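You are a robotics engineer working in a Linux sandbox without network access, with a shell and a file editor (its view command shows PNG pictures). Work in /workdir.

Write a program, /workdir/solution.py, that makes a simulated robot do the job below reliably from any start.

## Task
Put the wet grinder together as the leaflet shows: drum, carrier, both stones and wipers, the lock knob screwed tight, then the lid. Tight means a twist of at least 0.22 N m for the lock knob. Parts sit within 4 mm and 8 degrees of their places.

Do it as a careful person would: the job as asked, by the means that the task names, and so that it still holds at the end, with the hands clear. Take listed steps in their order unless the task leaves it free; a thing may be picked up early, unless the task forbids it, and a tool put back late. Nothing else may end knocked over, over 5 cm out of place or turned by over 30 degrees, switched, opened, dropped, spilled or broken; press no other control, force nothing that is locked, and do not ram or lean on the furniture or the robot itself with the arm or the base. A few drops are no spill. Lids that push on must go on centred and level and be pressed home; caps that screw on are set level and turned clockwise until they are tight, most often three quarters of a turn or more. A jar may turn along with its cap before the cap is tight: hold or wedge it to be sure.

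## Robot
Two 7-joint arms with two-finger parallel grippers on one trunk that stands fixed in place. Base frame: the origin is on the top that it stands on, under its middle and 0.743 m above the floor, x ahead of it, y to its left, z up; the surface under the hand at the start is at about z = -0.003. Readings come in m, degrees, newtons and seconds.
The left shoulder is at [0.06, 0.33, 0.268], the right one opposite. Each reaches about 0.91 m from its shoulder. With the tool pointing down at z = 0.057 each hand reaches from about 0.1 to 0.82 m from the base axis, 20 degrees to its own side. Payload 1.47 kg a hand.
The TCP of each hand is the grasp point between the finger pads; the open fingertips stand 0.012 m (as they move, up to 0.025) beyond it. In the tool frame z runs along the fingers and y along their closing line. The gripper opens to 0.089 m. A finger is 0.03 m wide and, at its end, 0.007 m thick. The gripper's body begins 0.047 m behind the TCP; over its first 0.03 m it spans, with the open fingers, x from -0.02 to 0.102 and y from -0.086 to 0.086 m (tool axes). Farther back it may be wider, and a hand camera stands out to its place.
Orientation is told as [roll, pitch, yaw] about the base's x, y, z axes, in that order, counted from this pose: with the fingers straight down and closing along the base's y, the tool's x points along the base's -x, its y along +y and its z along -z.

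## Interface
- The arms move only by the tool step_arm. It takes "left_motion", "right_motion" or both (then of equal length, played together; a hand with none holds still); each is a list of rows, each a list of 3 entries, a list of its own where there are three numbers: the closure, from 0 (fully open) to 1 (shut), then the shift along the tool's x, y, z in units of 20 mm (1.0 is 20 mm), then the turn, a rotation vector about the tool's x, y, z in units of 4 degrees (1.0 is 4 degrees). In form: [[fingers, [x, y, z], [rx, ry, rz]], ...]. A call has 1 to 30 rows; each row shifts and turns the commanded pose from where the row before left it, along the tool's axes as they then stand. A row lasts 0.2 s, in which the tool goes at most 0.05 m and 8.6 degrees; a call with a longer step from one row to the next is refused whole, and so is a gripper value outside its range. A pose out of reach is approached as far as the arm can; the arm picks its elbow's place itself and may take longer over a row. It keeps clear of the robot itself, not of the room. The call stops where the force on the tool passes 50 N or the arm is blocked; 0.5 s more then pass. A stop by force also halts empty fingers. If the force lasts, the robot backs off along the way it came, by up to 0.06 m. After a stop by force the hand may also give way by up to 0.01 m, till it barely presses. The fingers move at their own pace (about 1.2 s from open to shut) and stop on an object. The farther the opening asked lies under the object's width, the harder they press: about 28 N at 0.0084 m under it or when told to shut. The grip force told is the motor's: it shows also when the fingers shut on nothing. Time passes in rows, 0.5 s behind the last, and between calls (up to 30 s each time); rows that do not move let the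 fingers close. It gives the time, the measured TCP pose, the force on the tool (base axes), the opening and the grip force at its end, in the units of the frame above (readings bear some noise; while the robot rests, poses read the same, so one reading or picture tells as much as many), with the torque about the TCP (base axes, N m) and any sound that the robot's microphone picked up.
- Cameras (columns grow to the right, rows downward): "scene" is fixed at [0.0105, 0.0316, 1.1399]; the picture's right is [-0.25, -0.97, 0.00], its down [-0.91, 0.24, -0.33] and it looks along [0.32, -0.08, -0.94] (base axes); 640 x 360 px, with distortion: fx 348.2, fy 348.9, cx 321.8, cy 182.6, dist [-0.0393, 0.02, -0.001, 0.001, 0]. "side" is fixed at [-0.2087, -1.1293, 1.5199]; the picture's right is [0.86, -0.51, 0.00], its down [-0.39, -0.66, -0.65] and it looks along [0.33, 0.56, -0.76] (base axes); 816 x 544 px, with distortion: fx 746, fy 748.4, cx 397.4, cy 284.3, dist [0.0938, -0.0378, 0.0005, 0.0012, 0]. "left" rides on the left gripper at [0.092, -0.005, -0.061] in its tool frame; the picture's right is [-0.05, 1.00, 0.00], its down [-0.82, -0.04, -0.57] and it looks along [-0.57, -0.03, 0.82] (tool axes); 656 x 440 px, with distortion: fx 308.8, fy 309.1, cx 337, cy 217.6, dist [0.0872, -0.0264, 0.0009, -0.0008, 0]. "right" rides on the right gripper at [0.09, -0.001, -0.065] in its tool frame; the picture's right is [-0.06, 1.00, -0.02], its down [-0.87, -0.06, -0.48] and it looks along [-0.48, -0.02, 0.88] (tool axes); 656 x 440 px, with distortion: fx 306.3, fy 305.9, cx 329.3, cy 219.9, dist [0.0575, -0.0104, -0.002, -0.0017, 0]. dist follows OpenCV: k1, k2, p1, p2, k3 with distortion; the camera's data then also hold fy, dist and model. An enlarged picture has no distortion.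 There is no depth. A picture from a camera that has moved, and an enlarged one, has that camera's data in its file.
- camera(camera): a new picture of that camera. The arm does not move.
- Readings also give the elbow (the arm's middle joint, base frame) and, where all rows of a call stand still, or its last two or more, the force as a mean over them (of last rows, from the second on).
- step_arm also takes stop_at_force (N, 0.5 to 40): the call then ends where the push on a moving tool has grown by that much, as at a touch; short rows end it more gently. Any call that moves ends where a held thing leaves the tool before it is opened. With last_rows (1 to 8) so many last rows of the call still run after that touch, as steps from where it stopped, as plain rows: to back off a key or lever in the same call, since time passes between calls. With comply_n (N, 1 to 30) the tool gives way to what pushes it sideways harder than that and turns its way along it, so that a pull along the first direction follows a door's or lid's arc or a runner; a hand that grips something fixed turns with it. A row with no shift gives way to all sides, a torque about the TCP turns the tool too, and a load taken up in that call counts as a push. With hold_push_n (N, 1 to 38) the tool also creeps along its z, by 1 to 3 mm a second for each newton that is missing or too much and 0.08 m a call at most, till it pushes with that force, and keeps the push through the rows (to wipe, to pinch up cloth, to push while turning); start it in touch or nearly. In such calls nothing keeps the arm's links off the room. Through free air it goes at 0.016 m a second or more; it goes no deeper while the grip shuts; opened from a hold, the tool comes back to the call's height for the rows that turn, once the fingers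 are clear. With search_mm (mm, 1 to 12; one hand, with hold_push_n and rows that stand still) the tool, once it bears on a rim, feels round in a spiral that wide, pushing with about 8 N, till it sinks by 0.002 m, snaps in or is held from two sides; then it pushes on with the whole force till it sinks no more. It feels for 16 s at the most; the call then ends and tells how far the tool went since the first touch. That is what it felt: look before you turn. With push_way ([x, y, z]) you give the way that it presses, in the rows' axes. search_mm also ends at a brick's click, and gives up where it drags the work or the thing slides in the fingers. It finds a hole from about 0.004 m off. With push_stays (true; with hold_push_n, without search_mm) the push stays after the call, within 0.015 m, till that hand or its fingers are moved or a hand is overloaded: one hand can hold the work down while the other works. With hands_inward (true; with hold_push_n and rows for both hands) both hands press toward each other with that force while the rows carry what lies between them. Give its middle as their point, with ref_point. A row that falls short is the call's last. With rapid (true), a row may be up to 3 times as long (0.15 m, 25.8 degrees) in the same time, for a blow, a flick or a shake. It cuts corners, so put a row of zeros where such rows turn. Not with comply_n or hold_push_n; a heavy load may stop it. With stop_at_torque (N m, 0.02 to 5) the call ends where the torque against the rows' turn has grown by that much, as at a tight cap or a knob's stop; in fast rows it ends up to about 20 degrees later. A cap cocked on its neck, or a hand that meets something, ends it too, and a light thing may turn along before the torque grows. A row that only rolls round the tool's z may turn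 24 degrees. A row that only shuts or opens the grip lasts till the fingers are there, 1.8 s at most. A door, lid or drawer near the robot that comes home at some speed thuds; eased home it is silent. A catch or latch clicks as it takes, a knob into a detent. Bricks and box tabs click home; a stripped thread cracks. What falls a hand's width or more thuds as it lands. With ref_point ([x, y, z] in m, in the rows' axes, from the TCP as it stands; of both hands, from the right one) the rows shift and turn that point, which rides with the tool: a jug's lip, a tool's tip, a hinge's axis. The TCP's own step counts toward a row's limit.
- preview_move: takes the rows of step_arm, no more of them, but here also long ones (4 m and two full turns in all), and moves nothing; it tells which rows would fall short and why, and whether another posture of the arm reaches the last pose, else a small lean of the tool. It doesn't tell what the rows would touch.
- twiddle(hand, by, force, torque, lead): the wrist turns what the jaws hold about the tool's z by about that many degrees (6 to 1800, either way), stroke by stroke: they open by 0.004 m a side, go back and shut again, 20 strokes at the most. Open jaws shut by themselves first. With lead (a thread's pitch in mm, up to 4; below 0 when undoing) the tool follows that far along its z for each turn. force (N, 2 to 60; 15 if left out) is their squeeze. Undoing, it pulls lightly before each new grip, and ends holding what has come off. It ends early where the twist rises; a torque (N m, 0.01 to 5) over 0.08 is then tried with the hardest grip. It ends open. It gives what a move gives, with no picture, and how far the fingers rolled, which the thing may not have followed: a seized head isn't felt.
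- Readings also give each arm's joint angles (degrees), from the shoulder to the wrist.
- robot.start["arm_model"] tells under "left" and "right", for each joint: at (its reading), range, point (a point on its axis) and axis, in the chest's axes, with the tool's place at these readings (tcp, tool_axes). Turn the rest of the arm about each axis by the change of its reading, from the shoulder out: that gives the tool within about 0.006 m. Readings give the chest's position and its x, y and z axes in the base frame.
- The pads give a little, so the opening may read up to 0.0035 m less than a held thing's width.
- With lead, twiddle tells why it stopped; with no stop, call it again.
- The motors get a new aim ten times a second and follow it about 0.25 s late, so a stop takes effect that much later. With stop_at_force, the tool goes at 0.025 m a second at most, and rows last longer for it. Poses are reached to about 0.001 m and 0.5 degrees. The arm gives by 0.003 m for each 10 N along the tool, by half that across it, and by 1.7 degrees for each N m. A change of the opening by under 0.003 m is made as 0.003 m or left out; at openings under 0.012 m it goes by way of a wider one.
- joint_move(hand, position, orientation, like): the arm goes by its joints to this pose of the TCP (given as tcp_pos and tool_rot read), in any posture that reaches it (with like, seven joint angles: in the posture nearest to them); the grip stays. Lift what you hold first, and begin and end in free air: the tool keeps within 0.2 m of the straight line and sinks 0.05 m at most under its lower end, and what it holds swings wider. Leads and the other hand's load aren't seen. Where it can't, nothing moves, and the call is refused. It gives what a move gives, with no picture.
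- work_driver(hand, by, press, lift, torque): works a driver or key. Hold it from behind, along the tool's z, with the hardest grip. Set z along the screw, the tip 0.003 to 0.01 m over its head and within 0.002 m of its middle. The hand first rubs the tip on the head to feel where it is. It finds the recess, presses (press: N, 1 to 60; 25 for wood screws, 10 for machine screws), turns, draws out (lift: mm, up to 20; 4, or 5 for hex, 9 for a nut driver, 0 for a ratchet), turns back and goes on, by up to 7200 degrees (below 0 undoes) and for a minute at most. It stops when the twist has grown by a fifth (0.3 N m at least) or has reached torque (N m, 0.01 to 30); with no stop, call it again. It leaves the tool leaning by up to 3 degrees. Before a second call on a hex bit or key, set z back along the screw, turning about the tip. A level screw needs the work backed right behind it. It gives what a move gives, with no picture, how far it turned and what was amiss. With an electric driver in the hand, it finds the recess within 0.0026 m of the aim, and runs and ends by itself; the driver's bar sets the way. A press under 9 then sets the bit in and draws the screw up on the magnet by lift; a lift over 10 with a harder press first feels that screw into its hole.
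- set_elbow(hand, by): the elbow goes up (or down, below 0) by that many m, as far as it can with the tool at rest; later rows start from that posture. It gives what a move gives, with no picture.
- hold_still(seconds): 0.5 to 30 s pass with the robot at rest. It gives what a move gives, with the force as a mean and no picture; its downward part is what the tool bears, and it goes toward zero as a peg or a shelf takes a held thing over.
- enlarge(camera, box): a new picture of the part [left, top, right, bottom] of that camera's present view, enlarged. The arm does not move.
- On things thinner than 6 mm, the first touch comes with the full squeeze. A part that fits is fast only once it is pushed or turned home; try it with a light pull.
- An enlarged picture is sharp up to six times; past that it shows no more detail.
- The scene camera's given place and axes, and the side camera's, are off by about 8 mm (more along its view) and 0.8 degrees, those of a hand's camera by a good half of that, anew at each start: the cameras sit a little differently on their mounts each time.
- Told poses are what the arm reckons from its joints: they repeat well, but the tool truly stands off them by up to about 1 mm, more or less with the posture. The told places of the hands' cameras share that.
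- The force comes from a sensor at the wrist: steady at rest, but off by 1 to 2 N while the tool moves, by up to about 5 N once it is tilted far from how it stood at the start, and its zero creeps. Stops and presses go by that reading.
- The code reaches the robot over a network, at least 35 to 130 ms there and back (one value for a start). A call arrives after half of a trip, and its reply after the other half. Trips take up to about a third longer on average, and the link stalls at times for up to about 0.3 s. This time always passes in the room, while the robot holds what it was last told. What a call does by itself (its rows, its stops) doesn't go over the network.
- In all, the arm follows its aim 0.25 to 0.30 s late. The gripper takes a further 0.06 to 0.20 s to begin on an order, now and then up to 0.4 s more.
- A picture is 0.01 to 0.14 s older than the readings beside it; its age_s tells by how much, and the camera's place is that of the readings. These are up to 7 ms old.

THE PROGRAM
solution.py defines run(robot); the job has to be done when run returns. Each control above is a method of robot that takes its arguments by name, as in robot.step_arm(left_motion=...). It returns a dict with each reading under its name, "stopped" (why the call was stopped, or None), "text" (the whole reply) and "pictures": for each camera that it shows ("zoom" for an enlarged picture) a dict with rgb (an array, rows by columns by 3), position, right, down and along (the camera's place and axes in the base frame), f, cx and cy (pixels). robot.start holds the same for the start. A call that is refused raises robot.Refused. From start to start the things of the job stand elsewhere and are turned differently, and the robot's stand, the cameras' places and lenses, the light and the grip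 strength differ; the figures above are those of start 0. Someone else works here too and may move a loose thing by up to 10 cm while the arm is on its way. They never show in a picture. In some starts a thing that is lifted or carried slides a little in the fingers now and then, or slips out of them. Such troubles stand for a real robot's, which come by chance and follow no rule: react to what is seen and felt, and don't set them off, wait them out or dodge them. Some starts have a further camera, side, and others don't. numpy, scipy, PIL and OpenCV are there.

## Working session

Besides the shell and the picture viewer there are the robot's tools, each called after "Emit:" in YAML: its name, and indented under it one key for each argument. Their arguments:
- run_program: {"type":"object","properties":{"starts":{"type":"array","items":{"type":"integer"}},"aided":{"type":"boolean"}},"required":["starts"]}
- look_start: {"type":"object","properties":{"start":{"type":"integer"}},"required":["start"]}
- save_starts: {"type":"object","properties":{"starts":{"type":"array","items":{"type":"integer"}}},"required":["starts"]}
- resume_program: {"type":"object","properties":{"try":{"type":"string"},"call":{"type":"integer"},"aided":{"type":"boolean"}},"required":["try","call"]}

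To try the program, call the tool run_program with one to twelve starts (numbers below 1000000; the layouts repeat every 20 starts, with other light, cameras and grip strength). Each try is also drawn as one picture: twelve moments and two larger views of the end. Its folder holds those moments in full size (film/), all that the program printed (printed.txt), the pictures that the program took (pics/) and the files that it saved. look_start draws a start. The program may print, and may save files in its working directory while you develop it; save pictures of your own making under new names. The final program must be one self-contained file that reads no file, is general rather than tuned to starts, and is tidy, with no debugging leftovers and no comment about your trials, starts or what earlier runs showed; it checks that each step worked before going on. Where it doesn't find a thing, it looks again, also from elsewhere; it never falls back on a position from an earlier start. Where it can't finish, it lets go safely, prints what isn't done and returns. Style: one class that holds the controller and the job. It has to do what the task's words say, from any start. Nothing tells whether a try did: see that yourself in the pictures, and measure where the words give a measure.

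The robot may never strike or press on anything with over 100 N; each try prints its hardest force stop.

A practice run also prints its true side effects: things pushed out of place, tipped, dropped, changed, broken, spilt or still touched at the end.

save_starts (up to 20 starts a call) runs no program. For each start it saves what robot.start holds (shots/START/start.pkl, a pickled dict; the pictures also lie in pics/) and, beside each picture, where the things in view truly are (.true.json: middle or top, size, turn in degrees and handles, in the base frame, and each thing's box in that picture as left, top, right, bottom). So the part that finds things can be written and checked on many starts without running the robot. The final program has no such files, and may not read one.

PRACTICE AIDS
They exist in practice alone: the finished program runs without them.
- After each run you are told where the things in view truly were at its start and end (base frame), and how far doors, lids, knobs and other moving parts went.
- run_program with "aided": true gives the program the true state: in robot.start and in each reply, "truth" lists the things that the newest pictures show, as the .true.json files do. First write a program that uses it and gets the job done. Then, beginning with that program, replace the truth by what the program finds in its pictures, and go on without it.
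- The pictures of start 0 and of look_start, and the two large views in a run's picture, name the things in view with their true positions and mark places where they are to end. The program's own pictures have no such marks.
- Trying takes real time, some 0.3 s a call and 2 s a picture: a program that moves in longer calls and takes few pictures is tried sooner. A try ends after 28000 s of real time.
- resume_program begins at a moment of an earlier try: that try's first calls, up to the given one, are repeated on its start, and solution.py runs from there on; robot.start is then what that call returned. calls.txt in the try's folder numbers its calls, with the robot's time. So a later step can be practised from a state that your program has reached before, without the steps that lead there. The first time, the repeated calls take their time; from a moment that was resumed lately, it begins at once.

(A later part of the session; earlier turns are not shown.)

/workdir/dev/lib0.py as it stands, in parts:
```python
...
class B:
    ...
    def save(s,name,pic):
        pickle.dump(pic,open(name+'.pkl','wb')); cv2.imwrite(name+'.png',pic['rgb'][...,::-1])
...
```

View /workdir/runs/086_start915/film.png

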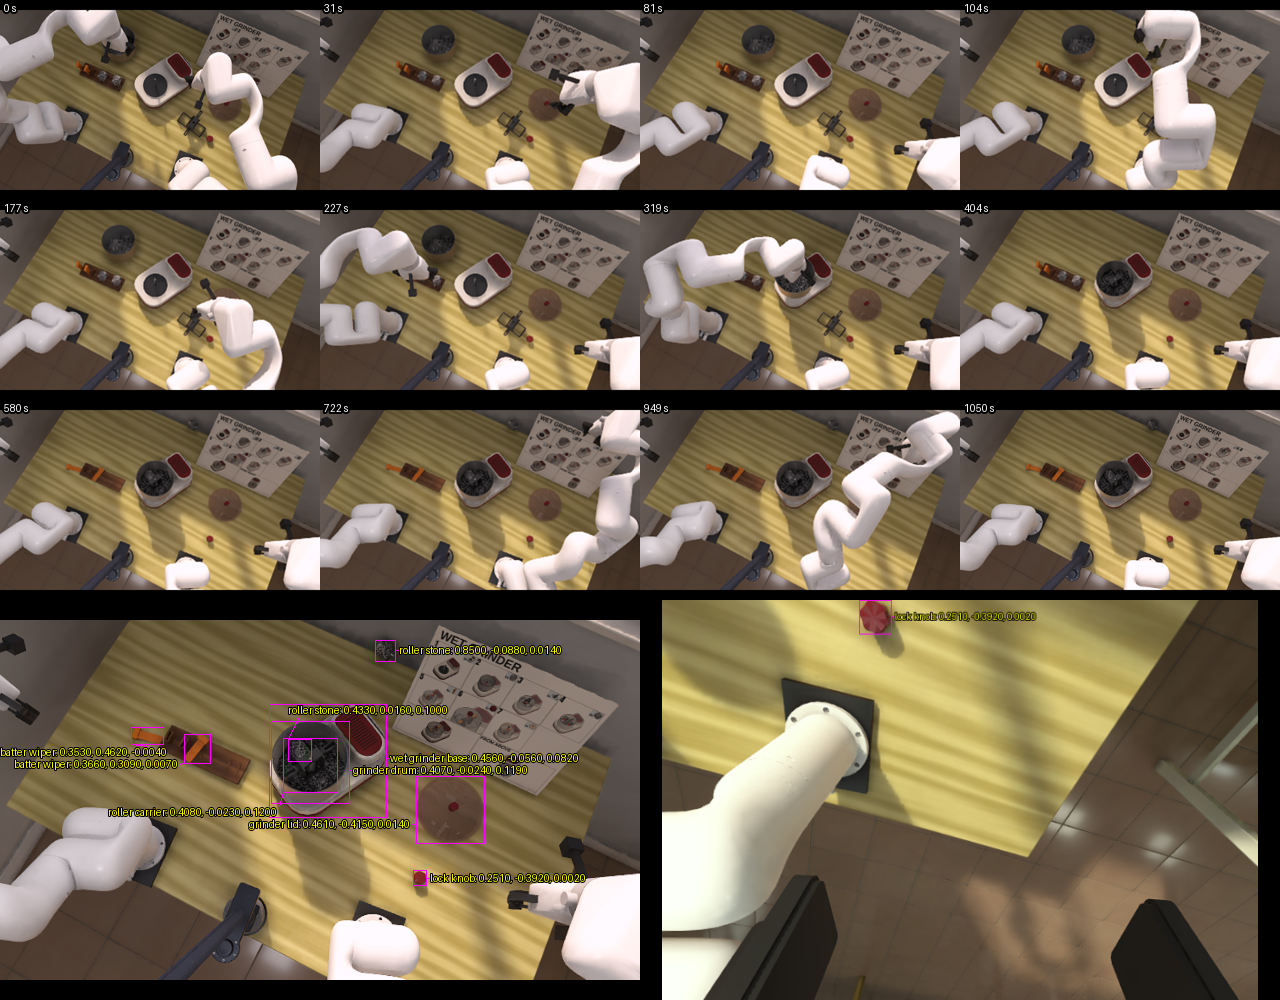

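View /workdir/runs/086_start913/film.png

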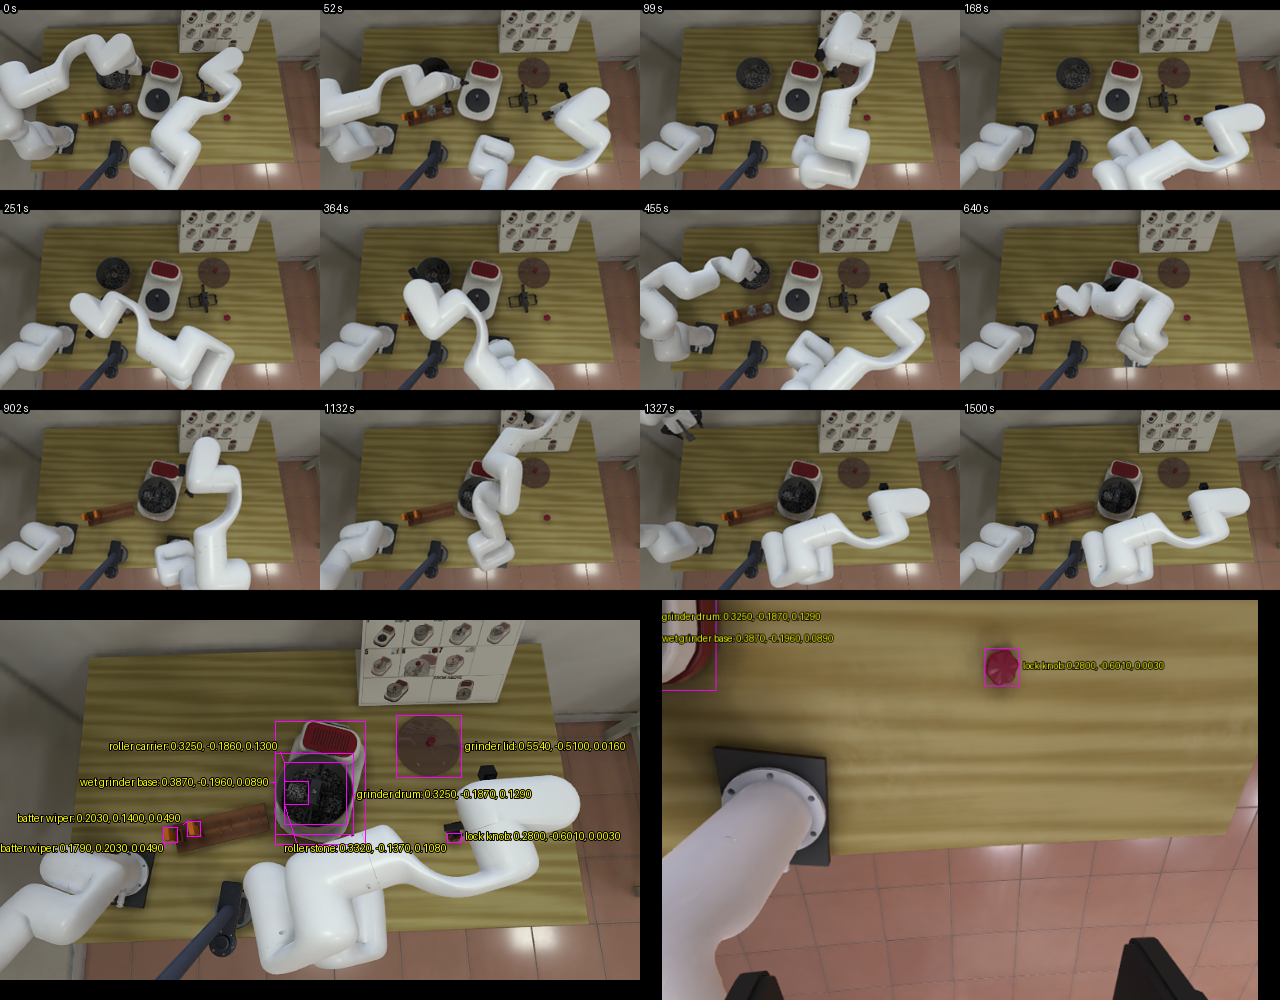

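```bash
cd /workdir; sed -n 260,370p dev/body2.py
```

```text
    def centre_stone(self, hand, stone, goal):
        """Slides a seated stone to the middle of its notches if it was seen to one side; the hand gives a little."""
        for _ in range(3):
            off = (inv(goal) @ stone.pose)[0, 3]
            note("stone off", off * 1000)
            if abs(off) < 0.0015 or not self.feel_stone(hand, goal, -off - np.sign(off) * 0.0015):
                break
            self.grip(hand, OPEN)
            stone.pose = goal
            self.measure(hand, stone, [2, 2, 2, 1, 1, 2])

    # ------------------------------------------------------------ handling

    def confirm(self, hand, thing):
        """A last look at a thing before it is taken."""
        standing = tilt(thing.kind, thing.pose) < 1
        if not self.measure(hand, thing, [3, 3, 0.4, 0.3, 0.3, 3] if standing else [3, 3, 1, 2, 2, 3]):
            raise self.lost(thing, "is no longer where it was")

    def find_flats(self, drum, hold):
        """Feels the drum's eight-sided tube from three sides and turns the pads to where it is narrowest."""
        phase = 0
        for yaw in (0, 15, -15):
            self.move(hold.hand, drum.pose @ turn(z=yaw) @ inv(hold.held))
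            self.grip(hold.hand, 0)
            phase -= self.gap(hold.hand) * np.exp(8j * np.radians(yaw))
            note("felt tube", self.gap(hold.hand))
            self.grip(hold.hand, hold.gap)
        self.move(hold.hand, drum.pose @ turn(z=np.angle(phase, deg=True) / 8) @ inv(hold.held))

    def pick(self, thing, hold):
        hand = hold.hand
        self.grip(hand, hold.gap)
        self.travel(hand, self.hover(hold.tool))
        self.confirm(hand, thing)
        T = thing.pose @ inv(hold.held)
        self.settle(hand, self.hover(T))
        self.move(hand, T, 0.004, stop_at_force=5)
        note("descended", self.now["stopped"], (inv(T) @ self.tool(hand))[:3, 3] * 1000, self.now[hand + "_joint angles"])
        if norm((self.tool(hand) - T)[:3, 3]) < (0.004 if self.tries < 4 else 0.007):
            if thing.kind == "drum":
                self.find_flats(thing, hold)
            self.grip(hand, 0)
            self.stay(hand, 2)
            thing.hand, thing.hold, thing.pose = hand, hold, inv(self.tool(hand)) @ thing.pose
            note("grip", self.gap(hand), hold.width, self.now[hand + "_gripper_force"], self.now[hand + "_contact_force"])
            if abs(self.gap(hand) - hold.width) < 6.5 and self.measure_hold(thing):
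                return
            self.grip(hand, hold.gap)
        self.forget(thing)
        self.move(hand, self.hover(self.tool(hand)), 0.008)
        raise RuntimeError(f"the fingers missed the {thing.kind}")

    def drag(self, thing):
        """Draws a thing that no hand can take over the table into the open, with the shut fingers on top of it."""
        corners, clutter = self.corners(thing), np.vstack([STAND.cloud, self.clutter(thing)])[:, :2]
        top = corners[corners[:, 2] > corners[:, 2].max() - 0.0015].mean(0)
        ways = [rot([0, 0, yaw])[:, 0] for yaw in range(0, 360, 15)]
        way = max(ways, key=lambda way: sum(norm(clutter - (top + way * far)[:2]).min() for far in (0.01, 0.03, 0.05)))
        hemmed = corners[:, 2].min() < self.table + 0.02 and norm(clutter - top[:2]).min() < 0.15
        options = []
        for hand, yaw, lean, aside in product(SIDES, range(0, 360, 30), (0, 15, 30), (0, 0.01)):
            T = pose(facing(yaw, lean * np.cross(UP, way)), top + way * aside) @ shift(z=-fingertip(0) / 1000)
            if hemmed and abs(way @ T[:3, 1]) * aside < 0.003:
                options.append(Bag(cost=self.strain(hand, T) + lean / 15 + aside * 100, hand=hand, tool=T))
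        for option in cheapest(options):
            hand, T = option.hand, option.tool
            steps = [shift(*way * far + UP * up) @ T for far in (0, 0.02, 0.04) for up in (0, 0.03, 0.06)]
            if all(self.room(hand, step, 0, thing) > 0.002 for step in steps) and self.visit(hand, shift(z=0.2) @ T):
                self.grip(hand, 0)
                self.move(hand, shift(z=0.03) @ T)
                self.move(hand, shift(z=-0.004) @ T, 0.002, stop_at_force=2)
                self.move(hand, shift(*way * 0.04) @ self.tool(hand), 0.003, hold_push_n=4, push_way=list(-T[2, :3]))
                note("dragged", way, self.polar(hand, T), self.now[hand + "_contact_force"])
                self.move(hand, shift(z=0.06) @ self.tool(hand))
                break
        raise self.lost(thing, "could not be taken where it lay")

    def lift(self, thing):
        """Lifts a thing straight up or, where the arm is too cramped for that, back the way the hand came."""
        hand, start = thing.hand, self.tool(thing.hand)
        stopped = self.move(hand, shift(z=0.04) @ start, 0.006, stop_at_force=30)
        if not stopped and self.tool(hand)[2, 3] < start[2, 3] + 0.035:
            stopped = self.move(hand, self.hover(self.tool(hand)), 0.006, stop_at_force=10)
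        note("lifted", self.gap(hand), self.now[hand + "_contact_force"], stopped)
        if stopped:
            self.stay(hand, 8)
        if not self.holding(thing):
            raise self.lost(thing, "slipped out of the fingers")
        if stopped:
            self.let_go(thing)
            raise RuntimeError(f"the {thing.kind} is caught")

    def lift_drum(self, drum):
        """Lifts the drum by its tube, but sets it back if it creeps in the fingers."""
        start, depth = self.tool(drum.hand), drum.pose[2, 3]
        self.drum_lifts += 1
        self.lift(drum)
        self.measure_hold(drum)
        if drum.pose[2, 3] > depth + 0.0018 and tilt("drum", drum.home) < 3 and self.tries < PATIENCE - 4:
            self.move(drum.hand, start, 0.003, stop_at_force=8)
            self.let_go(drum)
            raise RuntimeError("the drum creeps in the fingers")

    def draw_nearer(self, drum):
        """Slides the drum over the table, by its tube, towards the arm that does not reach it."""
        out = max((at - drum.pose[:3, 3] for at in self.shoulder.values()), key=norm)
        steps = (shift(*rot([0, 0, heading(out) + yaw]) @ [0.04, 0, 0]) for yaw in sorted(range(-60, 61, 10), key=abs))
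        body = shift(z=0.016) @ drum.pose @ sized(self.scale)
        step = next((step for step in steps if self.apart(MODELS["drum"], step @ body, drum, 0.02) > 0.015), None)
```

```bash
cd /workdir; python - <<'E'
from PIL import Image
import glob
fs=sorted(glob.glob('runs/086_start915/pics/*_scene.png'),key=lambda f:int(f.split('/')[-1].split('_')[0]))
print(fs)
E
awk '{print $4}' runs/086_start915/calls.txt | sort | uniq -c; sed -n 1,330p dev/body.py
```

```text
['runs/086_start915/pics/000_scene.png']
    116 enlarge
      1 joint_move
    114 preview_move
      1 set_elbow
    213 step_arm


# ---------------------------------------------------------------- what is known of the parts

SIDES = {"left": 1, "right": -1}
OTHER = {"left": "right", "right": "left"}
ORDER = ("drum", "carrier", "stone", "stone", "wiper", "wiper", "knob", "lid")
STAND = stand_model()
MODELS = {"base": base_model(), "drum": drum_model(), "carrier": carrier_model(), "stone": stone_model(),
          "wiper": wiper_model(), "knob": knob_model(), "lid": lid_model(), "holder": holder_model()}

# The turn about z, in degrees, after which a part looks the same; 0 where it is round.
PERIODS = {"base": 360, "drum": 0, "carrier": 180, "stone": 180, "wiper": 180, "knob": 60, "lid": 0}

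# How a part stands out: its tint, the solids that show it, their middle and radius, and what looks alike.
LOOKS = {
    "base": Bag(tint=(1, -1, -0.7, 0), patch=MODELS["base"].solids[:5:4], middle=(0, 153.6, 109), radius=45, alike=()),
    "drum": Bag(tint=(-1, -1, -1, 0), patch=[lathe([(89, 106)]) / 1000], middle=(0, 0, 106), radius=80,
                alike=("stand", "base", "lid", "carrier")),
    "lid": Bag(tint=(1, -1, 0, 0), patch=MODELS["lid"].solids[1:3], middle=(0, 0, 37), radius=12,
               alike=("base", "knob")),
    "carrier": Bag(tint=(-1, -1, -1, 0), patch=MODELS["carrier"].solids, middle=(0, 0, 45), radius=50,
                   alike=("stand", "base", "drum", "lid", "stone", "holder")),
    "knob": Bag(tint=(1, -1, 0, 0), patch=MODELS["knob"].solids, middle=(0, 0, 13), radius=16,
                alike=("base", "lid")),
    "stone": Bag(tint=(-1, -1, 0, 6), patch=MODELS["stone"].solids, middle=(0, 0, 0), radius=24,
                 alike=("stand", "base", "drum", "carrier")),
    "wiper": Bag(tint=(1, 0.3, 0.5, 0), patch=MODELS["wiper"].solids, middle=(0, 0, -25), radius=16,
                 alike=("base", "lid", "knob")),
}

# Where a part ends: what carries it and its places on that; then, as heights above such a place: where it first
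# meets something, the lowest and highest that the hand may aim for, and where it has surely gone in; and how far
# off it may be seen to sit.
PLACES = {
    "drum": Bag(host="base", seats=[(0, 0, 71.3)], entry=107, aims=(-3, 0), taken=3.5, play=4),
    "carrier": Bag(host="base", seats=[(0, 0, 85.9)], entry=92, aims=(-3, 0), taken=3.5, play=4),
    "stone": Bag(host="carrier", seats=[(44.4, 0, 19.3), (-44.4, 0, 19.3)], entry=96, aims=(0, 18), taken=20, play=4),
    "wiper": Bag(host="carrier", seats=[(0, 58.3, 84.3), (0, -58.3, 84.3)], entry=90, aims=(0, 42), taken=46, play=7),
    "knob": Bag(host="base", seats=[(0, 0, 165.5)], entry=30, aims=(-3, 0), taken=11.3, play=3.5),
    "lid": Bag(host="drum", seats=[(0, 0, 100.7)], entry=9, aims=(0.7, 0.7), taken=3, play=4),
}

# How far a fitted part that carries others may have shifted (mm) and turned (degrees) about its bearing.
WOBBLE = {"base": [1.5, 1.5, 0.1, 0.01, 0.01, 0.01], "drum": [1, 1, 0.3, 0.1, 0.1, 0.1],
          "carrier": [0.6, 0.6, 0.3, 2, 1, 2.5]}

# Where a part is held: the point, the tool's yaws, the width, how far the fingertips pass the point, and a cost.
GRIPS = {
    "drum": [((0, 0, 64), range(0, 360, 30), 22.1, 14, 0)],
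    "carrier": [((0, 0, 73.5), (90, 270), 24, 7.5, 0), ((0, 58, 60), (90, 270), 14.7, 10, 8),
                ((0, -58, 60), (90, 270), 14.7, 10, 8), ((0, 0, 22), (0, 180), 58.9, 10, 8)],
    "stone": [((0, 0, 0), (0, 180), 46.2, 4.5, 0), ((0, 0, 0), (90, 270), 60.7, 12, 8)],
    "wiper": [((0, 0, -8), (0, 180), 33.3, 7, 3), ((0, 0, -8), (90, 270), 12.9, 7, 0),
              ((0, 0, -40), (0, 180), 24, 10, 10), ((0, 0, -72), (0, 180), 24, 10, 10)],
    "knob": [((0, 0, 14.5), range(0, 360, 60), 30, 7, 0), ((0, 0, 14.5), range(30, 360, 60), 35, 7, 8)],
    "lid": [((0, 0, 41), range(0, 360, 30), 22.7, 9, 0)],
}
WALL = Bag(radius=86.5, height=88, width=5, gap=24)  # where and how each of two hands pinches the drum
AWKWARD = 8  # a grip that costs this much serves only to set a part down anew
STEEPEST = 56  # how far the tool may lean, in degrees
PITCH, TORQUE = 1.25, 0.33  # the lock knob's thread in mm, and the twist that it is given in N m
ROAMING = 0.8  # how far from the grinder a hand goes for a close look, in m; the room beyond is not known
PATIENCE = 12  # tries for one part

# Spots on the table (x, y to the hand's side, yaw, slant) that each hand looks at, round by round.
VANTAGES = ([(0.36, 0.36, 90, 8), (0.36, 0.12, 130, 8)],
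            [(0.2, 0.52, 20, 8), (0.5, 0.3, -90, 8), (0.24, 0.06, -20, 8)],
            [(0.3, 0.4, -130, 8), (0.42, 0.04, 60, 8)],
            [(0.15, 0.7, 135, 30), (0.48, 0.72, 135, 30), (0.64, 0.42, 135, 30), (0.58, 0.08, 135, 30), (0.1, 0, 0, 8)])


def orientations(kind, tumbled):
    """The ways a part may be turned: standing, or lying anyhow."""
    spins = [rot([0, 0, spin]) for spin in range(0, PERIODS[kind] or 1, 15 if tumbled else 5)]
    if not tumbled:
        return spins
    z, around = np.linspace(-0.995, 0.995, 200), np.arange(200) * np.pi * (3 - np.sqrt(5))
    ups = np.c_[np.sqrt(1 - z ** 2) * np.cos(around), np.sqrt(1 - z ** 2) * np.sin(around), z]
    return [align(UP, up) @ spin for up in ups for spin in spins]


def astray(kind, A, B):
    """The angle between two poses of a part, its symmetry allowed for."""
    D = inv(A) @ B
    if kind == "stone":
        return np.degrees(np.arccos(min(1, abs(D[0, 0]))))
    twist = wrap(heading(D[:3, 0]), PERIODS[kind]) if PERIODS[kind] else 0
    return max(angle(D[:3, 2], UP), abs(twist))


def tilt(kind, T):
    """How far a part is from standing, in degrees."""
    return abs(90 - angle(T[:3, 0], UP)) if kind == "stone" else angle(T[:3, 2], UP)


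def cheapest(options):
    """The options that are possible, in the order of their cost."""
    return sorted((option for option in options if option.cost < np.inf), key=lambda option: option.cost)


# ---------------------------------------------------------------- the job

class Grinder:
    """Drives both arms and puts the grinder together.

    Each known thing has a kind and a pose; while a hand holds it, the pose is in that tool's frame.
    While both hands carry a thing, helper is the second hand's pose in the frame of the one that leads.
    A step that fails raises RuntimeError; the job then goes on from what is still known.
    """

    def __init__(self, robot):
        self.robot = robot
        self.now = dict(robot.start)
        self.shoulder, self.mount, self.lens = {}, {}, {}
        for hand in SIDES:
            point = robot.start["arm_model"][hand]["point"][1]
            self.shoulder[hand] = np.add(robot.start["chest position"], point)
            self.lens[hand] = make_view(robot.start["pictures"][hand])
            self.mount[hand] = inv(self.tool(hand)) @ self.lens[hand].told
        self.error = {hand: np.eye(4) for hand in SIDES}
        self.closure = {hand: 0.0 for hand in SIDES}
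        self.asked = {hand: self.tool(hand) for hand in SIDES}
        self.scale, self.table = 1.08, -0.005
        self.things, self.traces, self.unseen, self.spots = [], [], [], []
        self.random = np.random.default_rng(0)
        self.tries = self.drum_lifts = 0
        self.helper = None

    # ------------------------------------------------------------ readings

    def call(self, control, **arguments):
        reply = getattr(self.robot, control)(**arguments)
        self.now.update(reply)
        return reply

    def tool(self, hand):
        turned = Rotation.from_euler("xyz", self.now[hand + "_tool_rot"], degrees=True).as_matrix()
        return pose(turned @ DOWN, self.now[hand + "_tcp_pos"])

    def aim(self, hand):
        """The pose from which the next rows count; the tool follows it in steps of 1 mm and half a degree."""
        D = inv(self.tool(hand)) @ self.asked[hand]
        return self.tool(hand) @ nudge([*np.clip(D[:3, 3] * 1000, -0.55, 0.55), *np.clip(rotvec(D), -0.28, 0.28)])

    def gap(self, hand):
        return self.now[hand + "_finger_gap"] * 1000

    def camera(self, hand):
        return self.tool(hand) @ self.mount[hand] @ self.error[hand]

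    def mm(self, *lengths):
        """Metres on the actual set for nominal mm."""
        return np.squeeze(lengths) * self.scale / 1000

    def where(self, thing):
        return self.tool(thing.hand) @ thing.pose if thing.hand else thing.pose

    def corners(self, thing, T=None):
        return apply((self.where(thing) if T is None else T) @ sized(self.scale), MODELS[thing.kind].corners)

    def load(self, hand):
        return next((thing for thing in self.things if thing.hand == hand), None)

    def known(self, kind):
        return [thing for thing in self.things if thing.kind == kind]

    def fitted(self, kind):
        return [thing for thing in self.known(kind) if thing.seat is not None]

    def loose(self):
        return [thing for thing in self.things if thing.kind in ORDER and thing.seat is None]

    def clutter(self, but):
        """Points all over the things that stand on the table."""
        return np.vstack([apply(thing.pose @ sized(self.scale), MODELS[thing.kind].cloud[::5])
                          for thing in self.things if not thing.hand and thing is not but])

    def forget(self, thing):
        """Drops a thing from what is known, leaving a trace of where it last stood."""
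        self.things = [other for other in self.things if other is not thing]
        self.traces.append((thing.kind, apply(thing.home, self.mm(*LOOKS[thing.kind].middle))))

    def lost(self, thing, why):
        """Forgets where a thing is; gives the error to raise."""
        self.forget(thing)
        return RuntimeError(f"the {thing.kind} {why}")

    # ------------------------------------------------------------ motion

    def polar(self, hand, T):
        """A tool pose as radius, azimuth, height, yaw and leans, all as seen from the arm's foot."""
        out = T[:3, 3] - self.shoulder[hand]
        lean = align(UP, -T[:3, 2])
        yaw = heading((lean.T @ T[:3, :3] @ DOWN)[:, 0])
        leans = rot([0, 0, -heading(out)]) @ rotvec(lean)
        return np.array([norm(out[:2]), heading(out), T[2, 3], (yaw - heading(out)) % 360, *leans[:2]])

    def from_polar(self, hand, c):
        around = rot([0, 0, c[1]])
        place = self.shoulder[hand] * [1, 1, 0] + around @ [c[0], 0, c[2]]
        return pose(facing(c[1] + c[3], around @ [*c[4:], 0]), place)

    def polar_now(self, hand):
        """The present pose, its yaw counted the way the wrist is wound."""
        c = self.polar(hand, self.tool(hand))
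        wound = 180 + SIDES[hand] * self.now[hand + "_joint angles"][6]
        c[3] = wound + wrap(c[3] - wound)
        return c

    def rows(self, hand, path):
        """The rows for a path. The arm takes shifts in tenths of a mm, so what is left over is carried on."""
        here, rows = self.aim(hand), []
        for T in path:
            D = inv(here) @ T
            D[:3, 3] = np.round(D[:3, 3], 4)
            here = here @ D
            rows.append([self.closure[hand], list(D[:3, 3] / 0.02), list(rotvec(D) / 4)])
        return rows

    def play(self, hand, path, **options):
        """Runs the tool along a path of poses; tells why it was stopped, if it was."""
        paths = {hand: path} if self.helper is None else {hand: path, OTHER[hand]: [T @ self.helper for T in path]}
        rows = {arm: self.rows(arm, paths[arm]) for arm in paths}
        for first in range(0, len(path), 30):
            motions = {arm + "_motion": rows[arm][first:first + 30] for arm in paths}
            stopped = self.call("step_arm", **motions, **options)["stopped"]
            if stopped:
                self.asked.update({arm: self.tool(arm) for arm in paths})
                return stopped
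        self.asked.update({arm: paths[arm][-1] for arm in paths})
        return None

    def stay(self, hand, rows, **options):
        return self.play(hand, [self.aim(hand)] * rows, **options)

    def move(self, hand, T, pace=0.02, **options):
        """A straight move at pace m a row."""
        start = self.aim(hand)
        D = inv(start) @ T
        count = int(max(norm(D[:3, 3]) / pace, norm(rotvec(D)) / 6)) + 1
        return self.play(hand, [between(start, T, k / count) for k in range(1, count + 1)] + [T] * 2, **options)

    def settle(self, hand, T):
        """Moves through free air till the tool reads as asked."""
        for tolerance in (0.0003, 0.0003, 0.0015):
            if self.move(hand, T):
                break
            if norm((self.aim(hand) - T)[:3, 3]) < tolerance:
                return
        raise RuntimeError(f"the {hand} hand does not get there")

    def grip(self, hand, gap):
        """Sets the opening in mm; 0 holds."""
        for arm in [hand] if self.helper is None else SIDES:
            self.closure[arm] = float(np.clip(1 - gap / OPEN, 0, 1))
        self.stay(hand, 1)

    def cruise(self, T, thing=None, held=None):
        """The TCP height from which the hand and its load pass over everything."""
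        points = hand_model(46).corners
        if thing:
            points = np.vstack([points, self.corners(thing, thing.pose if held is None else held)])
        tops = [self.corners(other)[:, 2].max() for other in self.things if not other.hand]
        return max([self.table + self.mm(178), *tops]) + 0.025 - (points @ T[2, :3]).min()

    def route(self, hand, a, T, thing=None, held=None):
        """The corners of the way from a to pose T, in polar form: up, round the arm's foot and down."""
        b = self.polar(hand, T)
        height = max(self.cruise(self.from_polar(hand, c), thing, held) for c in np.linspace(a, b, 5))
        return [a, np.r_[a[:2], max(a[2], height), a[3:]], np.r_[b[:2], max(b[2], height), b[3:]], b]

    def travel(self, hand, T):
        """Goes to a pose over the top of everything, with the other arm out of the way."""
        self.park(OTHER[hand])
        if not self.sweep(hand, T) or abs(self.now[hand + "_joint angles"][0]) > 155:
            self.unwind(hand)
            if not self.sweep(hand, T):
                raise RuntimeError(f"the {hand} hand does not reach")

    def unwind(self, hand):
        """Backs away from the arms' feet, rises and tries for the plainest posture, far from the joints' ends."""
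        for at in self.shoulder.values():
            out = (self.tool(hand)[:3, 3] - at) * [1, 1, 0]
            if norm(out) < 0.18:
                self.move(hand, shift(*out * 0.3 + UP * 0.02) @ self.tool(hand), 0.005, stop_at_force=5)
        radius, azimuth, _, yaw, *leans = self.polar_now(hand)
        height = self.cruise(self.tool(hand), self.load(hand)) + 0.07
        self.sweep(hand, self.from_polar(hand, [np.clip(radius, 0.4, 0.5), azimuth, height, yaw, *leans]))
        plain = [-SIDES[hand] * azimuth, 0, 0, 90, 0, 90, SIDES[hand] * (yaw - 180)]
        with suppress(self.robot.Refused):
            self.call("set_elbow", hand=hand, by=0.3)
            self.call("joint_move", hand=hand, position=self.now[hand + "_tcp_pos"],
                      orientation=self.now[hand + "_tool_rot"], like=plain)
        self.asked[hand] = self.tool(hand)
        note("unwound", self.now[hand + "_joint angles"])

    def sweep(self, hand, T):
        """Follows the route to a pose; tells whether the tool got there."""
        corners, path = self.route(hand, self.polar_now(hand), T, self.load(hand)), []
        for a, b in zip(corners, corners[1:]):
            marks = [self.from_polar(hand, c) for c in np.linspace(a, b, 11)]
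            steps = [inv(A) @ B for A, B in zip(marks, marks[1:])]
            count = np.ceil(14 * max(max(norm(D[:3, 3]) / 0.04, norm(rotvec(D)) / 7.5) for D in steps) - 1e-3)
            eased = 0.5 - 0.5 * np.cos(np.linspace(0, np.pi, int(count) + 1)[1:])
            path += [self.from_polar(hand, a + (b - a) * share) for share in eased]
        stopped = self.play(hand, path + [T] * 3)
        if stopped:
            raise RuntimeError(stopped)
        return norm(self.tool(hand)[:3, 3] - T[:3, 3]) < 0.015

    def park(self, hand):
        T = self.from_polar(hand, [0.26, 50 * SIDES[hand], 0.4, 180 - 60 * SIDES[hand], 0, 0])
        if norm(self.tool(hand)[:3, 3] - T[:3, 3]) > 0.02:
            self.sweep(hand, T)

    # ------------------------------------------------------------ reach and room

    def wrist(self, hand, T):
        """Where the forearm ends at a tool pose, from the shoulder."""
        out = T[:3, 3] - 0.247 * T[:3, 2] - self.shoulder[hand]
        across = out * [1, 1, 0] - T[:3, 2] * (out[:2] @ T[:2, 2])
        return out - 0.076 * across / norm(across)

    def strain(self, hand, T):
        """How awkward a pose is for an arm; infinite where it is surely out of reach."""
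        wrist = norm(self.wrist(hand, T))
        _, azimuth, _, yaw, sideways, _ = self.polar(hand, T)
        if not 0.115 < wrist < 0.65 or abs(yaw - 180) > 168 or abs(azimuth) > 125:
            return np.inf
```

```bash
cd /workdir; sed -n 330,720p dev/body.py
```

```text
            return np.inf
        return (max(0, 0.17 - wrist) * 40 + max(0, wrist - 0.45) * 5 + max(0, wrist - 0.6) * 60
                + ((yaw - 180) / 170) ** 4 + abs(sideways) / 60)

    def reaches(self, hand, stops, thing=None, held=None):
        """Whether the arm can go from stop to stop, high enough for a load."""
        self.park(OTHER[hand])
        here, path = self.polar_now(hand), []
        for T in stops:
            _, a, b, here = self.route(hand, here, T, thing, held)
            path += [self.from_polar(hand, c) for c in np.linspace(a, b, 5)] + [T]
        return self.previewed({hand: path})

    def previewed(self, paths):
        try:
            reply = self.robot.preview_move(**{hand + "_motion": self.rows(hand, paths[hand]) for hand in paths})
        except self.robot.Refused:
            return False
        return "every row is in reach" in reply["text"]

    def apart(self, model, M, but=None, limit=0.01):
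        """How near a model comes to the table and what stands on it, up to a limit; below zero inside."""
        least = min(limit, apply(M, model.corners)[:, 2].min() - self.table)
        others = [(MODELS[thing.kind], thing.pose @ sized(self.scale))
                  for thing in self.things if not thing.hand and thing is not but]
        for other, N in [(STAND, shift(z=self.table)), *others]:
            least = clearance(model, apply(inv(M) @ N, other.cloud), least)
            least = clearance(other, apply(inv(N) @ M, model.cloud), least)
            if least < 0:
                break
        return least

    def room(self, hand, T, gap, but=None):
        """How near the hand comes to anything.

        It has no room where the forearm is near a thing, or where it leans out over the leaflet behind the base.
        """
        wrist = self.wrist(hand, T)
        elbow = wrist / 2 + UP * np.sqrt(max(0, 0.325 ** 2 - wrist @ wrist / 4))
        forearm = self.shoulder[hand] + np.linspace(wrist, elbow, 4)[:3, None]
        tip, heel = apply(inv(self.known("base")[0].pose) @ T, [[0, 0, 0], [0, 0, -0.29]])[:, 1]
        if heel > max(tip, 0.1) + 0.13 or (norm(self.clutter(but) - forearm).min(1) < (0.11, 0.085, 0.08)).any():
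            return 0.0
        return self.apart(hand_model(round(gap)), T, but)

    # ------------------------------------------------------------ seeing

    def viewpoint(self, hand, target, yaw, slant, distance):
        """The tool pose that shows a target from a distance, slant degrees off the vertical."""
        mount = self.mount[hand]
        ray = mount[:3, :3] @ rot([5, 0, 0]) @ UP
        pitch = rot([0, np.degrees(np.arctan2(-ray[0], ray[2])) - slant, 0])
        at = np.array(target, float)
        for _ in range(8):
            R = rot([0, 0, heading(at - self.shoulder[hand]) + yaw]) @ pitch @ DOWN
            T = pose(R, target - R @ (mount[:3, 3] + ray * distance))
            at = (at + T[:3, 3]) / 2
        return T

    def visit(self, hand, T):
        """Goes to a pose if it is in reach."""
        if self.strain(hand, T) == np.inf or not self.reaches(hand, [T]):
            return False
        self.travel(hand, T)
        if self.closure[hand]:
            self.grip(hand, OPEN)
        return True

    def look(self, hand, points=None):
        """A picture from a hand, enlarged round some points if they are given."""
        size = np.array(self.lens[hand].rgb.shape[1::-1])
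        middle = half = size / 2
        if points is not None:
            pixels = np.clip(project(self.lens[hand], apply(inv(self.camera(hand)), points)), 0, size)
            half = half * np.clip((np.ptp(pixels, axis=0) * 1.08 / size).max() + 0.04, 1 / 6, 1)
            middle = np.clip((pixels.min(0) + pixels.max(0)) / 2, half, size - half)
        frame = [int(v) for v in (*(middle - half), *(middle + half))]
        view = make_view(self.call("enlarge", camera=hand, box=frame)["pictures"]["zoom"])
        view.hand, view.gap, view.tool = hand, self.gap(hand), view.told @ inv(self.mount[hand])
        return view

    def eye(self, view):
        return view.told @ self.error[view.hand]

    def screen(self, view, thing):
        """Notes in a view what may hide the thing; the lid is clear."""
        eye = self.eye(view)
        view.screens = [(hand_model(round(view.gap)), inv(view.tool) @ eye)]
        view.screens += [(MODELS[other.kind], inv(self.where(other) @ sized(self.scale)) @ eye)
                         for other in self.things if other is not thing and other.kind != "lid"]

    def refine(self, thing, views, T, spread, reach, frame=None):
        """Fits a thing to views from pose T on; gives the pose and the share of its outline that agrees.

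        spread is how far it may have shifted (mm) and turned (degrees), in a frame or else about its origin.
        """
        for view in views:
            self.screen(view, thing)
        frame = shift(*T[:3, 3]) if frame is None else frame
        cameras, rest = [inv(self.eye(view)) @ frame for view in views], inv(frame) @ T @ sized(self.scale)

        def place(x):
            slips = [shift(*x[6 + 2 * k:8 + 2 * k] / 1000) for k in range(len(views))]
            return [slip @ camera @ nudge(x) @ rest for slip, camera in zip(slips, cameras)]

        slack = [0.3 if len(views) > 1 else 0.01] * 2 * len(views)
        sights = [(view, MODELS[thing.kind]) for view in views]
        x, shown, agreed = fit(sights, place, [*spread, *slack], narrowing(reach, 0.7))
        return frame @ nudge(x) @ inv(frame) @ T, agreed.sum() / max(shown.sum(), 30 * len(views))

    def calibrate(self, base):
        """Measures the cameras' mounting, the set's size and the table's height on the fingers and the base."""
        fingers, views = [], []
        start = base.pose @ sized(self.scale)
        for hand, side in SIDES.items():
            for yaw, slant, distance in ((130, 48, 0.26), (80, 10, 0.4), (10, 14, 0.27), (-70, 35, 0.4),
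                                         (-120, 48, 0.27)):
                T = self.viewpoint(hand, apply(start, [0, 0, 0.12]), 180 - side * yaw, slant, distance)
                if self.visit(hand, T):
                    shown = MODELS["base"].solids[:5 if distance > 0.3 else 4]
                    views.append(self.look(hand, apply(start, np.vstack(shown))))
                    self.screen(views[-1], base)
                    for tip in paired([box(-20, 20, 38, 60, -22, 20) / 1000]) if distance > 0.3 else ():
                        fingers.append(self.look(hand, apply(self.tool(hand), tip)))
        if len(views) < 4:
            return False
        best = self.solve_calibration(start, views, fingers)
        for yaw in (0, -6, 6, -12, 12, 0):
            other = self.solve_calibration(best.base @ turn(z=yaw), views, fingers)
            best = max(best, other, key=lambda result: result.share)
        if best.share > 0.84:
            self.error, self.scale, self.table = best.errors, norm(best.base[:3, 0]), best.base[2, 3]
            base.pose = best.base @ sized(1 / self.scale)
        return best.share > 0.84

    def solve_calibration(self, start, views, fingers):
        """Fits the cameras' errors and the base's pose and size to views of the base and the fingers."""
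        def unpack(x):
            errors = {"left": nudge(x[:6]), "right": nudge(x[6:12])}
            return errors, start @ nudge([*x[12:15], 0, 0, x[15]]) @ sized(1 + x[16] / 100)

        def place(x):
            errors, T = unpack(x)
            cameras = {hand: inv(self.mount[hand] @ errors[hand]) for hand in SIDES}
            return ([cameras[view.hand] @ inv(view.tool @ nudge(x[17 + 6 * k:])) @ T for k, view in enumerate(views)]
                    + [cameras[view.hand] for view in fingers])

        sights = [(view, MODELS["base"]) for view in views] + [(view, hand_model(OPEN)) for view in fingers]
        spread = [4, 4, 6, 0.4, 0.4, 0.4] * 2 + [10, 10, 6, 4, 5] + [0.25, 0.25, 0.25, 0.03, 0.03, 0.03] * len(views)
        x, shown, agreed = fit(sights, place, spread, narrowing(20, 0.5))
        note("calibrated", x[:17], agreed / (shown + 1))
        errors, T = unpack(x)
        return Bag(errors=errors, base=T, share=(agreed / (shown + 1))[:len(views)].mean())

    # ------------------------------------------------------------ finding

    def tinted(self, view, kind, distance, masked):
        """A coarse copy of a view with the tint of a kind, blank where the robot and masked kinds are."""
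        view = shrunk(view, min(1, distance / view.f / 0.0015))
        tint, camera = tint_map(view.rgb, LOOKS[kind].tint), inv(self.eye(view))
        others = [(hand_model(round(view.gap)), view.tool)] + [(STAND, shift(z=self.table))] * ("stand" in masked)
        others += [(MODELS[thing.kind], self.where(thing) @ sized(self.scale))
                   for thing in self.things if thing.kind in masked]
        cover = sum(silhouette(view, model.solids, camera @ M, tint.shape) for model, M in others)
        view.free = cv2.dilate(cover, np.ones((3, 3))) == 0
        view.tint = np.where(view.free, tint, np.median(tint[view.free] if view.free.any() else tint))
        return view

    def pixels(self, view, points):
        """For each point its pixel's number in a view, and whether that shows it."""
        pixels = project(view, apply(inv(self.eye(view)), points))
        shown = inside(view, pixels)
        column, row = np.where(shown[:, None], np.round(pixels), 0).astype(int).T
        return row * view.rgb.shape[1] + column, shown & view.free[row, column]

    def blobs(self, kind, views, masked, centres, reach):
        """The places within a reach of centres where views agree on a blob of the kind's tint, the clearest first."""
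        look = LOOKS[kind]
        radius, step = self.mm(look.radius), max(0.005, self.mm(look.radius) / 6)
        rest = self.table + self.mm(look.middle[2]) - MODELS[kind].corners[:, 2].min() * self.scale
        points = lattice(np.arange(-0.1, 0.85, step), np.arange(-1.1, 1.1, step), np.arange(0.005, 0.24, 0.012))
        away = np.min([norm(points[:, :2] - at[:2]) for at in centres], 0)
        points = points[away < np.where(points[:, 2] < 0.04, reach, 0.72)]
        total, count = 0, 0.7
        for view in views:
            distance = view.told[2, 3] - rest
            view = self.tinted(view, kind, distance, masked)
            size = radius * view.f / distance
            index, shown = self.pixels(view, points)
            tint = np.maximum(view.tint, np.median(view.tint))
            total += (blur(tint, 0.5 * size) - blur(tint, 1.3 * size)).ravel()[index] * shown
            count += shown
        score = total / count * np.interp(np.abs(points[:, 2] - rest), (0.01, 0.04), (1, 0.75))
        while True:
            best = points[score.argmax()]
            note("blob", kind, best * 1000, score.max())
            yield best
            score[norm((points - best) * [1, 1, 0.4]) < 2 * radius] = -np.inf

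    def match(self, kind, views, seed, turns, masked):
        """Distinct poses near a seed at which the kind's silhouette stands out from its rim, the best first."""
        look = LOOKS[kind]
        points = seed + lattice(*[np.arange(-15, 16) * 0.003] * 3)
        body = shift(*-self.mm(*look.middle))
        span = norm(np.vstack(look.patch) * self.scale + body[:3, 3]).max()
        lenses = []
        for view in views:
            camera = inv(self.eye(view))
            centre = apply(camera, seed)
            view = self.tinted(view, kind, norm(centre), masked)
            if inside(view, project(view, centre)):
                half = int(1.25 * span * view.f / centre[2]) + 6
                canvas = Bag(f=view.f, centre=view.centre - project(view, centre) + half)
                lenses.append((blur(view.tint, 0.8), camera, canvas, (2 * half + 1,) * 2, *self.pixels(view, points)))
        found = []
        for R in turns:
            T, score = pose(R, seed) @ body, np.zeros(len(points))
            for tint, camera, canvas, size, index, shown in lenses:
                mask = silhouette(canvas, look.patch, camera @ T @ sized(self.scale), size)
                rim = cv2.dilate(mask, np.ones((9, 9))) - mask
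                kernel = (mask / (mask.sum() + 1) - rim / (rim.sum() + 1)) * mask.sum() ** 0.25
                score += cv2.filter2D(tint, -1, kernel - kernel.mean()).ravel()[index] * shown
            foot = points[:, 2] - seed[2] + apply(T @ sized(self.scale), MODELS[kind].corners)[:, 2].min() - self.table
            score[(foot < -0.006) | (foot > (0.006 if kind == "base" else 0.25))] = -np.inf
            found.append(Bag(score=score.max(), pose=pose(R, points[score.argmax()]) @ body))
        distinct = []
        for guess in sorted(found, key=lambda guess: -guess.score)[:300]:
            if all(astray(kind, guess.pose, other) > 25 for other in distinct) and len(distinct) < 8:
                distinct.append(guess.pose)
        return distinct

    def guesses(self, kind, views, seed, masked):
        """Rounds of likely poses near a seed, each with whether the part has tumbled.

        Upside down the knob has much the same outline, so it is first tried that way, where its bore has to show.
        """
        standing = self.match(kind, views, seed, orientations(kind, False), masked)[:3]
        if kind == "knob":
            top = self.table + MODELS[kind].corners[:, 2].max() * self.scale
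            yield [shift(z=top - T[2, 3]) @ T @ turn(x=180) for T in standing], False
        yield standing, False
        yield self.match(kind, views, seed, orientations(kind, True), masked), True

    def inspect(self, point, radius):
        """Enlarged pictures of a spot from two sides."""
        around = point + lattice(*[(-0.012, 0.012)] * 2, (0, 0.02))
        others = [(MODELS[thing.kind], inv(thing.pose @ sized(self.scale)))
                  for thing in self.things if not thing.hand and thing.kind not in ("lid", "holder")]
        options, views, rays = [], [], []
        for hand, yaw, slant in product(SIDES, range(30, 360, 30), (25, 12)):
            T = self.viewpoint(hand, point, yaw, slant, 0.42)
            eye = (T @ self.mount[hand])[:3, 3]
            ends = np.vstack([around, around + 0.2 * (around - eye)])
            crossed = np.any([hidden(model, apply(M, eye), apply(M, ends)) for model, M in others], 0)
            cost = self.strain(hand, T) + 5 * crossed.mean() + 4 * norm(point - self.shoulder[hand])
            if cost < np.inf and not self.load(hand) and norm((T - self.known("base")[0].pose)[:2, 3]) < ROAMING:
                options.append(Bag(cost=cost + self.random.uniform(0, 0.3), hand=hand, tool=T, ray=eye - point))
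        for _ in range(min(10, len(options))):
            costs = [option.cost - sum(angle(option.ray, ray) for ray in rays) / 20 for option in options]
            option = options.pop(int(np.argmin(costs)))
            if self.visit(option.hand, option.tool):
                views.append(self.look(option.hand, point + lattice(*[(-radius, radius)] * 2, (0,))))
                rays.append(option.ray)
                if len(views) == 2:
                    return views
        return []

    def identify(self, thing, views, seed, masked):
        """The pose of a thing that views show near a seed, or None."""
        kind, found = thing.kind, []
        for guesses, tumbled in self.guesses(kind, views, seed, masked):
            for guess in guesses:
                T, share = self.refine(thing, views, guess, [5, 5, 5, *[8 if tumbled else 2] * 2, 8], 8)
                threaded = any(norm((T - goal)[:2, 3]) < 0.008 and T[2, 3] - goal[2, 3] < self.mm(PLACES[kind].entry)
                               for goal in self.seats(kind).values())
                gap = 0 if threaded else self.apart(MODELS[kind], T @ sized(self.scale), *self.known("holder"))
                floats = gap > 0.006 and self.corners(thing, T)[:, 2].min() > self.table + self.mm(40)
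                share *= not floats and gap > (-0.006 if tumbled else -0.003)
                found.append(Bag(pose=T, share=share, score=share - 15 * abs(gap)))
                note("guess", kind, tumbled, 0, share, gap, T[:3, 3] * 1000, tilt(kind, T))
            best = max(found, key=lambda guess: guess.score)
            if best.share > (0.6 if tumbled else 0.68):
                show(self, views, thing, best.pose, "found", best.share)
                return self.levelled(thing, best.pose)
        show(self, views, thing, best.pose, "rejected", best.share)
        return None

    def levelled(self, thing, T):
        """A measured pose, set level and on the table where it nearly is."""
        if thing.kind == "stone":
            T = T @ turn(x=-heading([T[2, 2], T[2, 1]]))
        if tilt(thing.kind, T) < (1 if thing.kind == "lid" else 3):
            T = pose(align(T[:3, 2], UP) @ T[:3, :3], T[:3, 3])
        gap = self.corners(thing, T)[:, 2].min() - self.table
        return shift(z=-gap) @ T if gap < 0.002 else T

    def find(self, kind, seeds, masked, views=()):
        """Looks closer at likely places of a part till one holds it."""
        thing = Bag(kind=kind, pose=None, hand=None, seat=0 if kind == "base" else None)
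        for seed in seeds:
            if kind == "base":
                thing.pose = self.match(kind, views, seed, orientations(kind, False), masked)[0]
                thing.pose = thing.pose if self.calibrate(thing) else None
            else:
                span = norm(MODELS[kind].corners * self.scale - self.mm(*LOOKS[kind].middle)).max()
                close = self.inspect(seed, min(span + 0.03, 0.11))
                thing.pose = self.identify(thing, close, seed, masked) if close else None
            if thing.pose is not None:
                if kind not in ("base", "knob"):
                    thing.seat = next((seat for seat, goal in self.seats(kind).items() if self.sits(thing, goal)), None)
                thing.home = thing.pose
                self.things.append(thing)
                return

    def vicinity(self, kind, spot):
        """A spot, then the likeliest places for a kind of part in wider views of it."""
        yield spot
        views = self.inspect(spot, 0.15)
        if views:
            yield from islice(self.blobs(kind, views, (kind, *LOOKS[kind].alike), [spot], 0.13), 2)

    def missing(self):
        return [kind for kind in LOOKS for _ in range(max(1, ORDER.count(kind)) - len(self.known(kind)))]

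    def survey(self):
        """Finds the missing parts: near where they last stood, on the table, where they belong, then from elsewhere.

        A part that does not turn up is looked for again when its turn comes.
        """
        def wanted():
            return [kind for kind in self.missing() if kind not in self.unseen or kind in ("base", *self.to_do()[:1])]

        while self.traces:
            kind, seed = self.traces.pop()
            self.find(kind, self.vicinity(kind, seed), (kind,))
        for attempt, vantages in enumerate(VANTAGES):
            for kind in set(wanted()) & set(self.to_do()[:1]) if attempt == 1 else ():
                seeds = [apply(goal, self.mm(*LOOKS[kind].middle)) for goal in self.seats(kind).values()]
                self.find(kind, seeds, (kind,))
            if not wanted():
                break
            views = []
            for (hand, side), (x, y, yaw, slant) in product(SIDES.items(), vantages):
                T = self.viewpoint(hand, (x, side * y, self.table), 180 - side * yaw, slant, 0.56)
                if not self.load(hand) and self.visit(hand, T):
                    views.append(self.look(hand))
            for kind in wanted():
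                masked = (kind,) if attempt == 1 else (kind, *LOOKS[kind].alike)
                seeds = self.blobs(kind, views, masked, self.shoulder.values(), 0.88 if attempt > 1 else 0.72)
                if kind == "base" or self.known("base"):
                    self.find(kind, islice(seeds, 4 + attempt), masked, views)
            if not self.spots and not {"stone", "wiper"} & set(self.missing()):
                self.map_table()
        self.unseen = self.missing()

    def map_table(self):
        """Notes spots that are surely on the table, and the holder under the stones and wipers."""
        places = [thing.pose[:3, 3] for thing in self.things]
        self.spots = [np.r_[(a + b)[:2] / 2, self.table] for a, b in combinations_with_replacement(places, 2)]
        stones, wipers = (np.mean([thing.pose[:3, 3] for thing in self.known(kind)], 0) for kind in ("stone", "wiper"))
        T = pose(rot([0, 0, heading(stones - wipers)]), [*(0.6 * stones + 0.4 * wipers)[:2], self.table])
        holder, views = Bag(kind="holder", pose=T, hand=None, seat=None), self.inspect(T[:3, 3], 0.14)
        if views:
            seen, share = self.refine(holder, views, T, [6, 6, 0.3, 0.1, 0.1, 4], 20)
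            show(self, views, holder, seen, "found", share)
            holder.pose = seen if share > 0.3 else T
        self.things.append(holder)
```

```bash
cd /workdir; python - <<'E'
from PIL import Image
import glob
fs=sorted(glob.glob('runs/086_start915/film/*.png'))[7:]
M=Image.new('RGB',(1280,360*3))
for k,f in enumerate(fs):
    i=Image.open(f).convert('RGB').point(lambda v:255*(v/255)**.7); M.paste(i.resize((640,360)),(640*(k%2),360*(k//2)))
M.save('dev/m.png')
E
```

```text
(no output)
```

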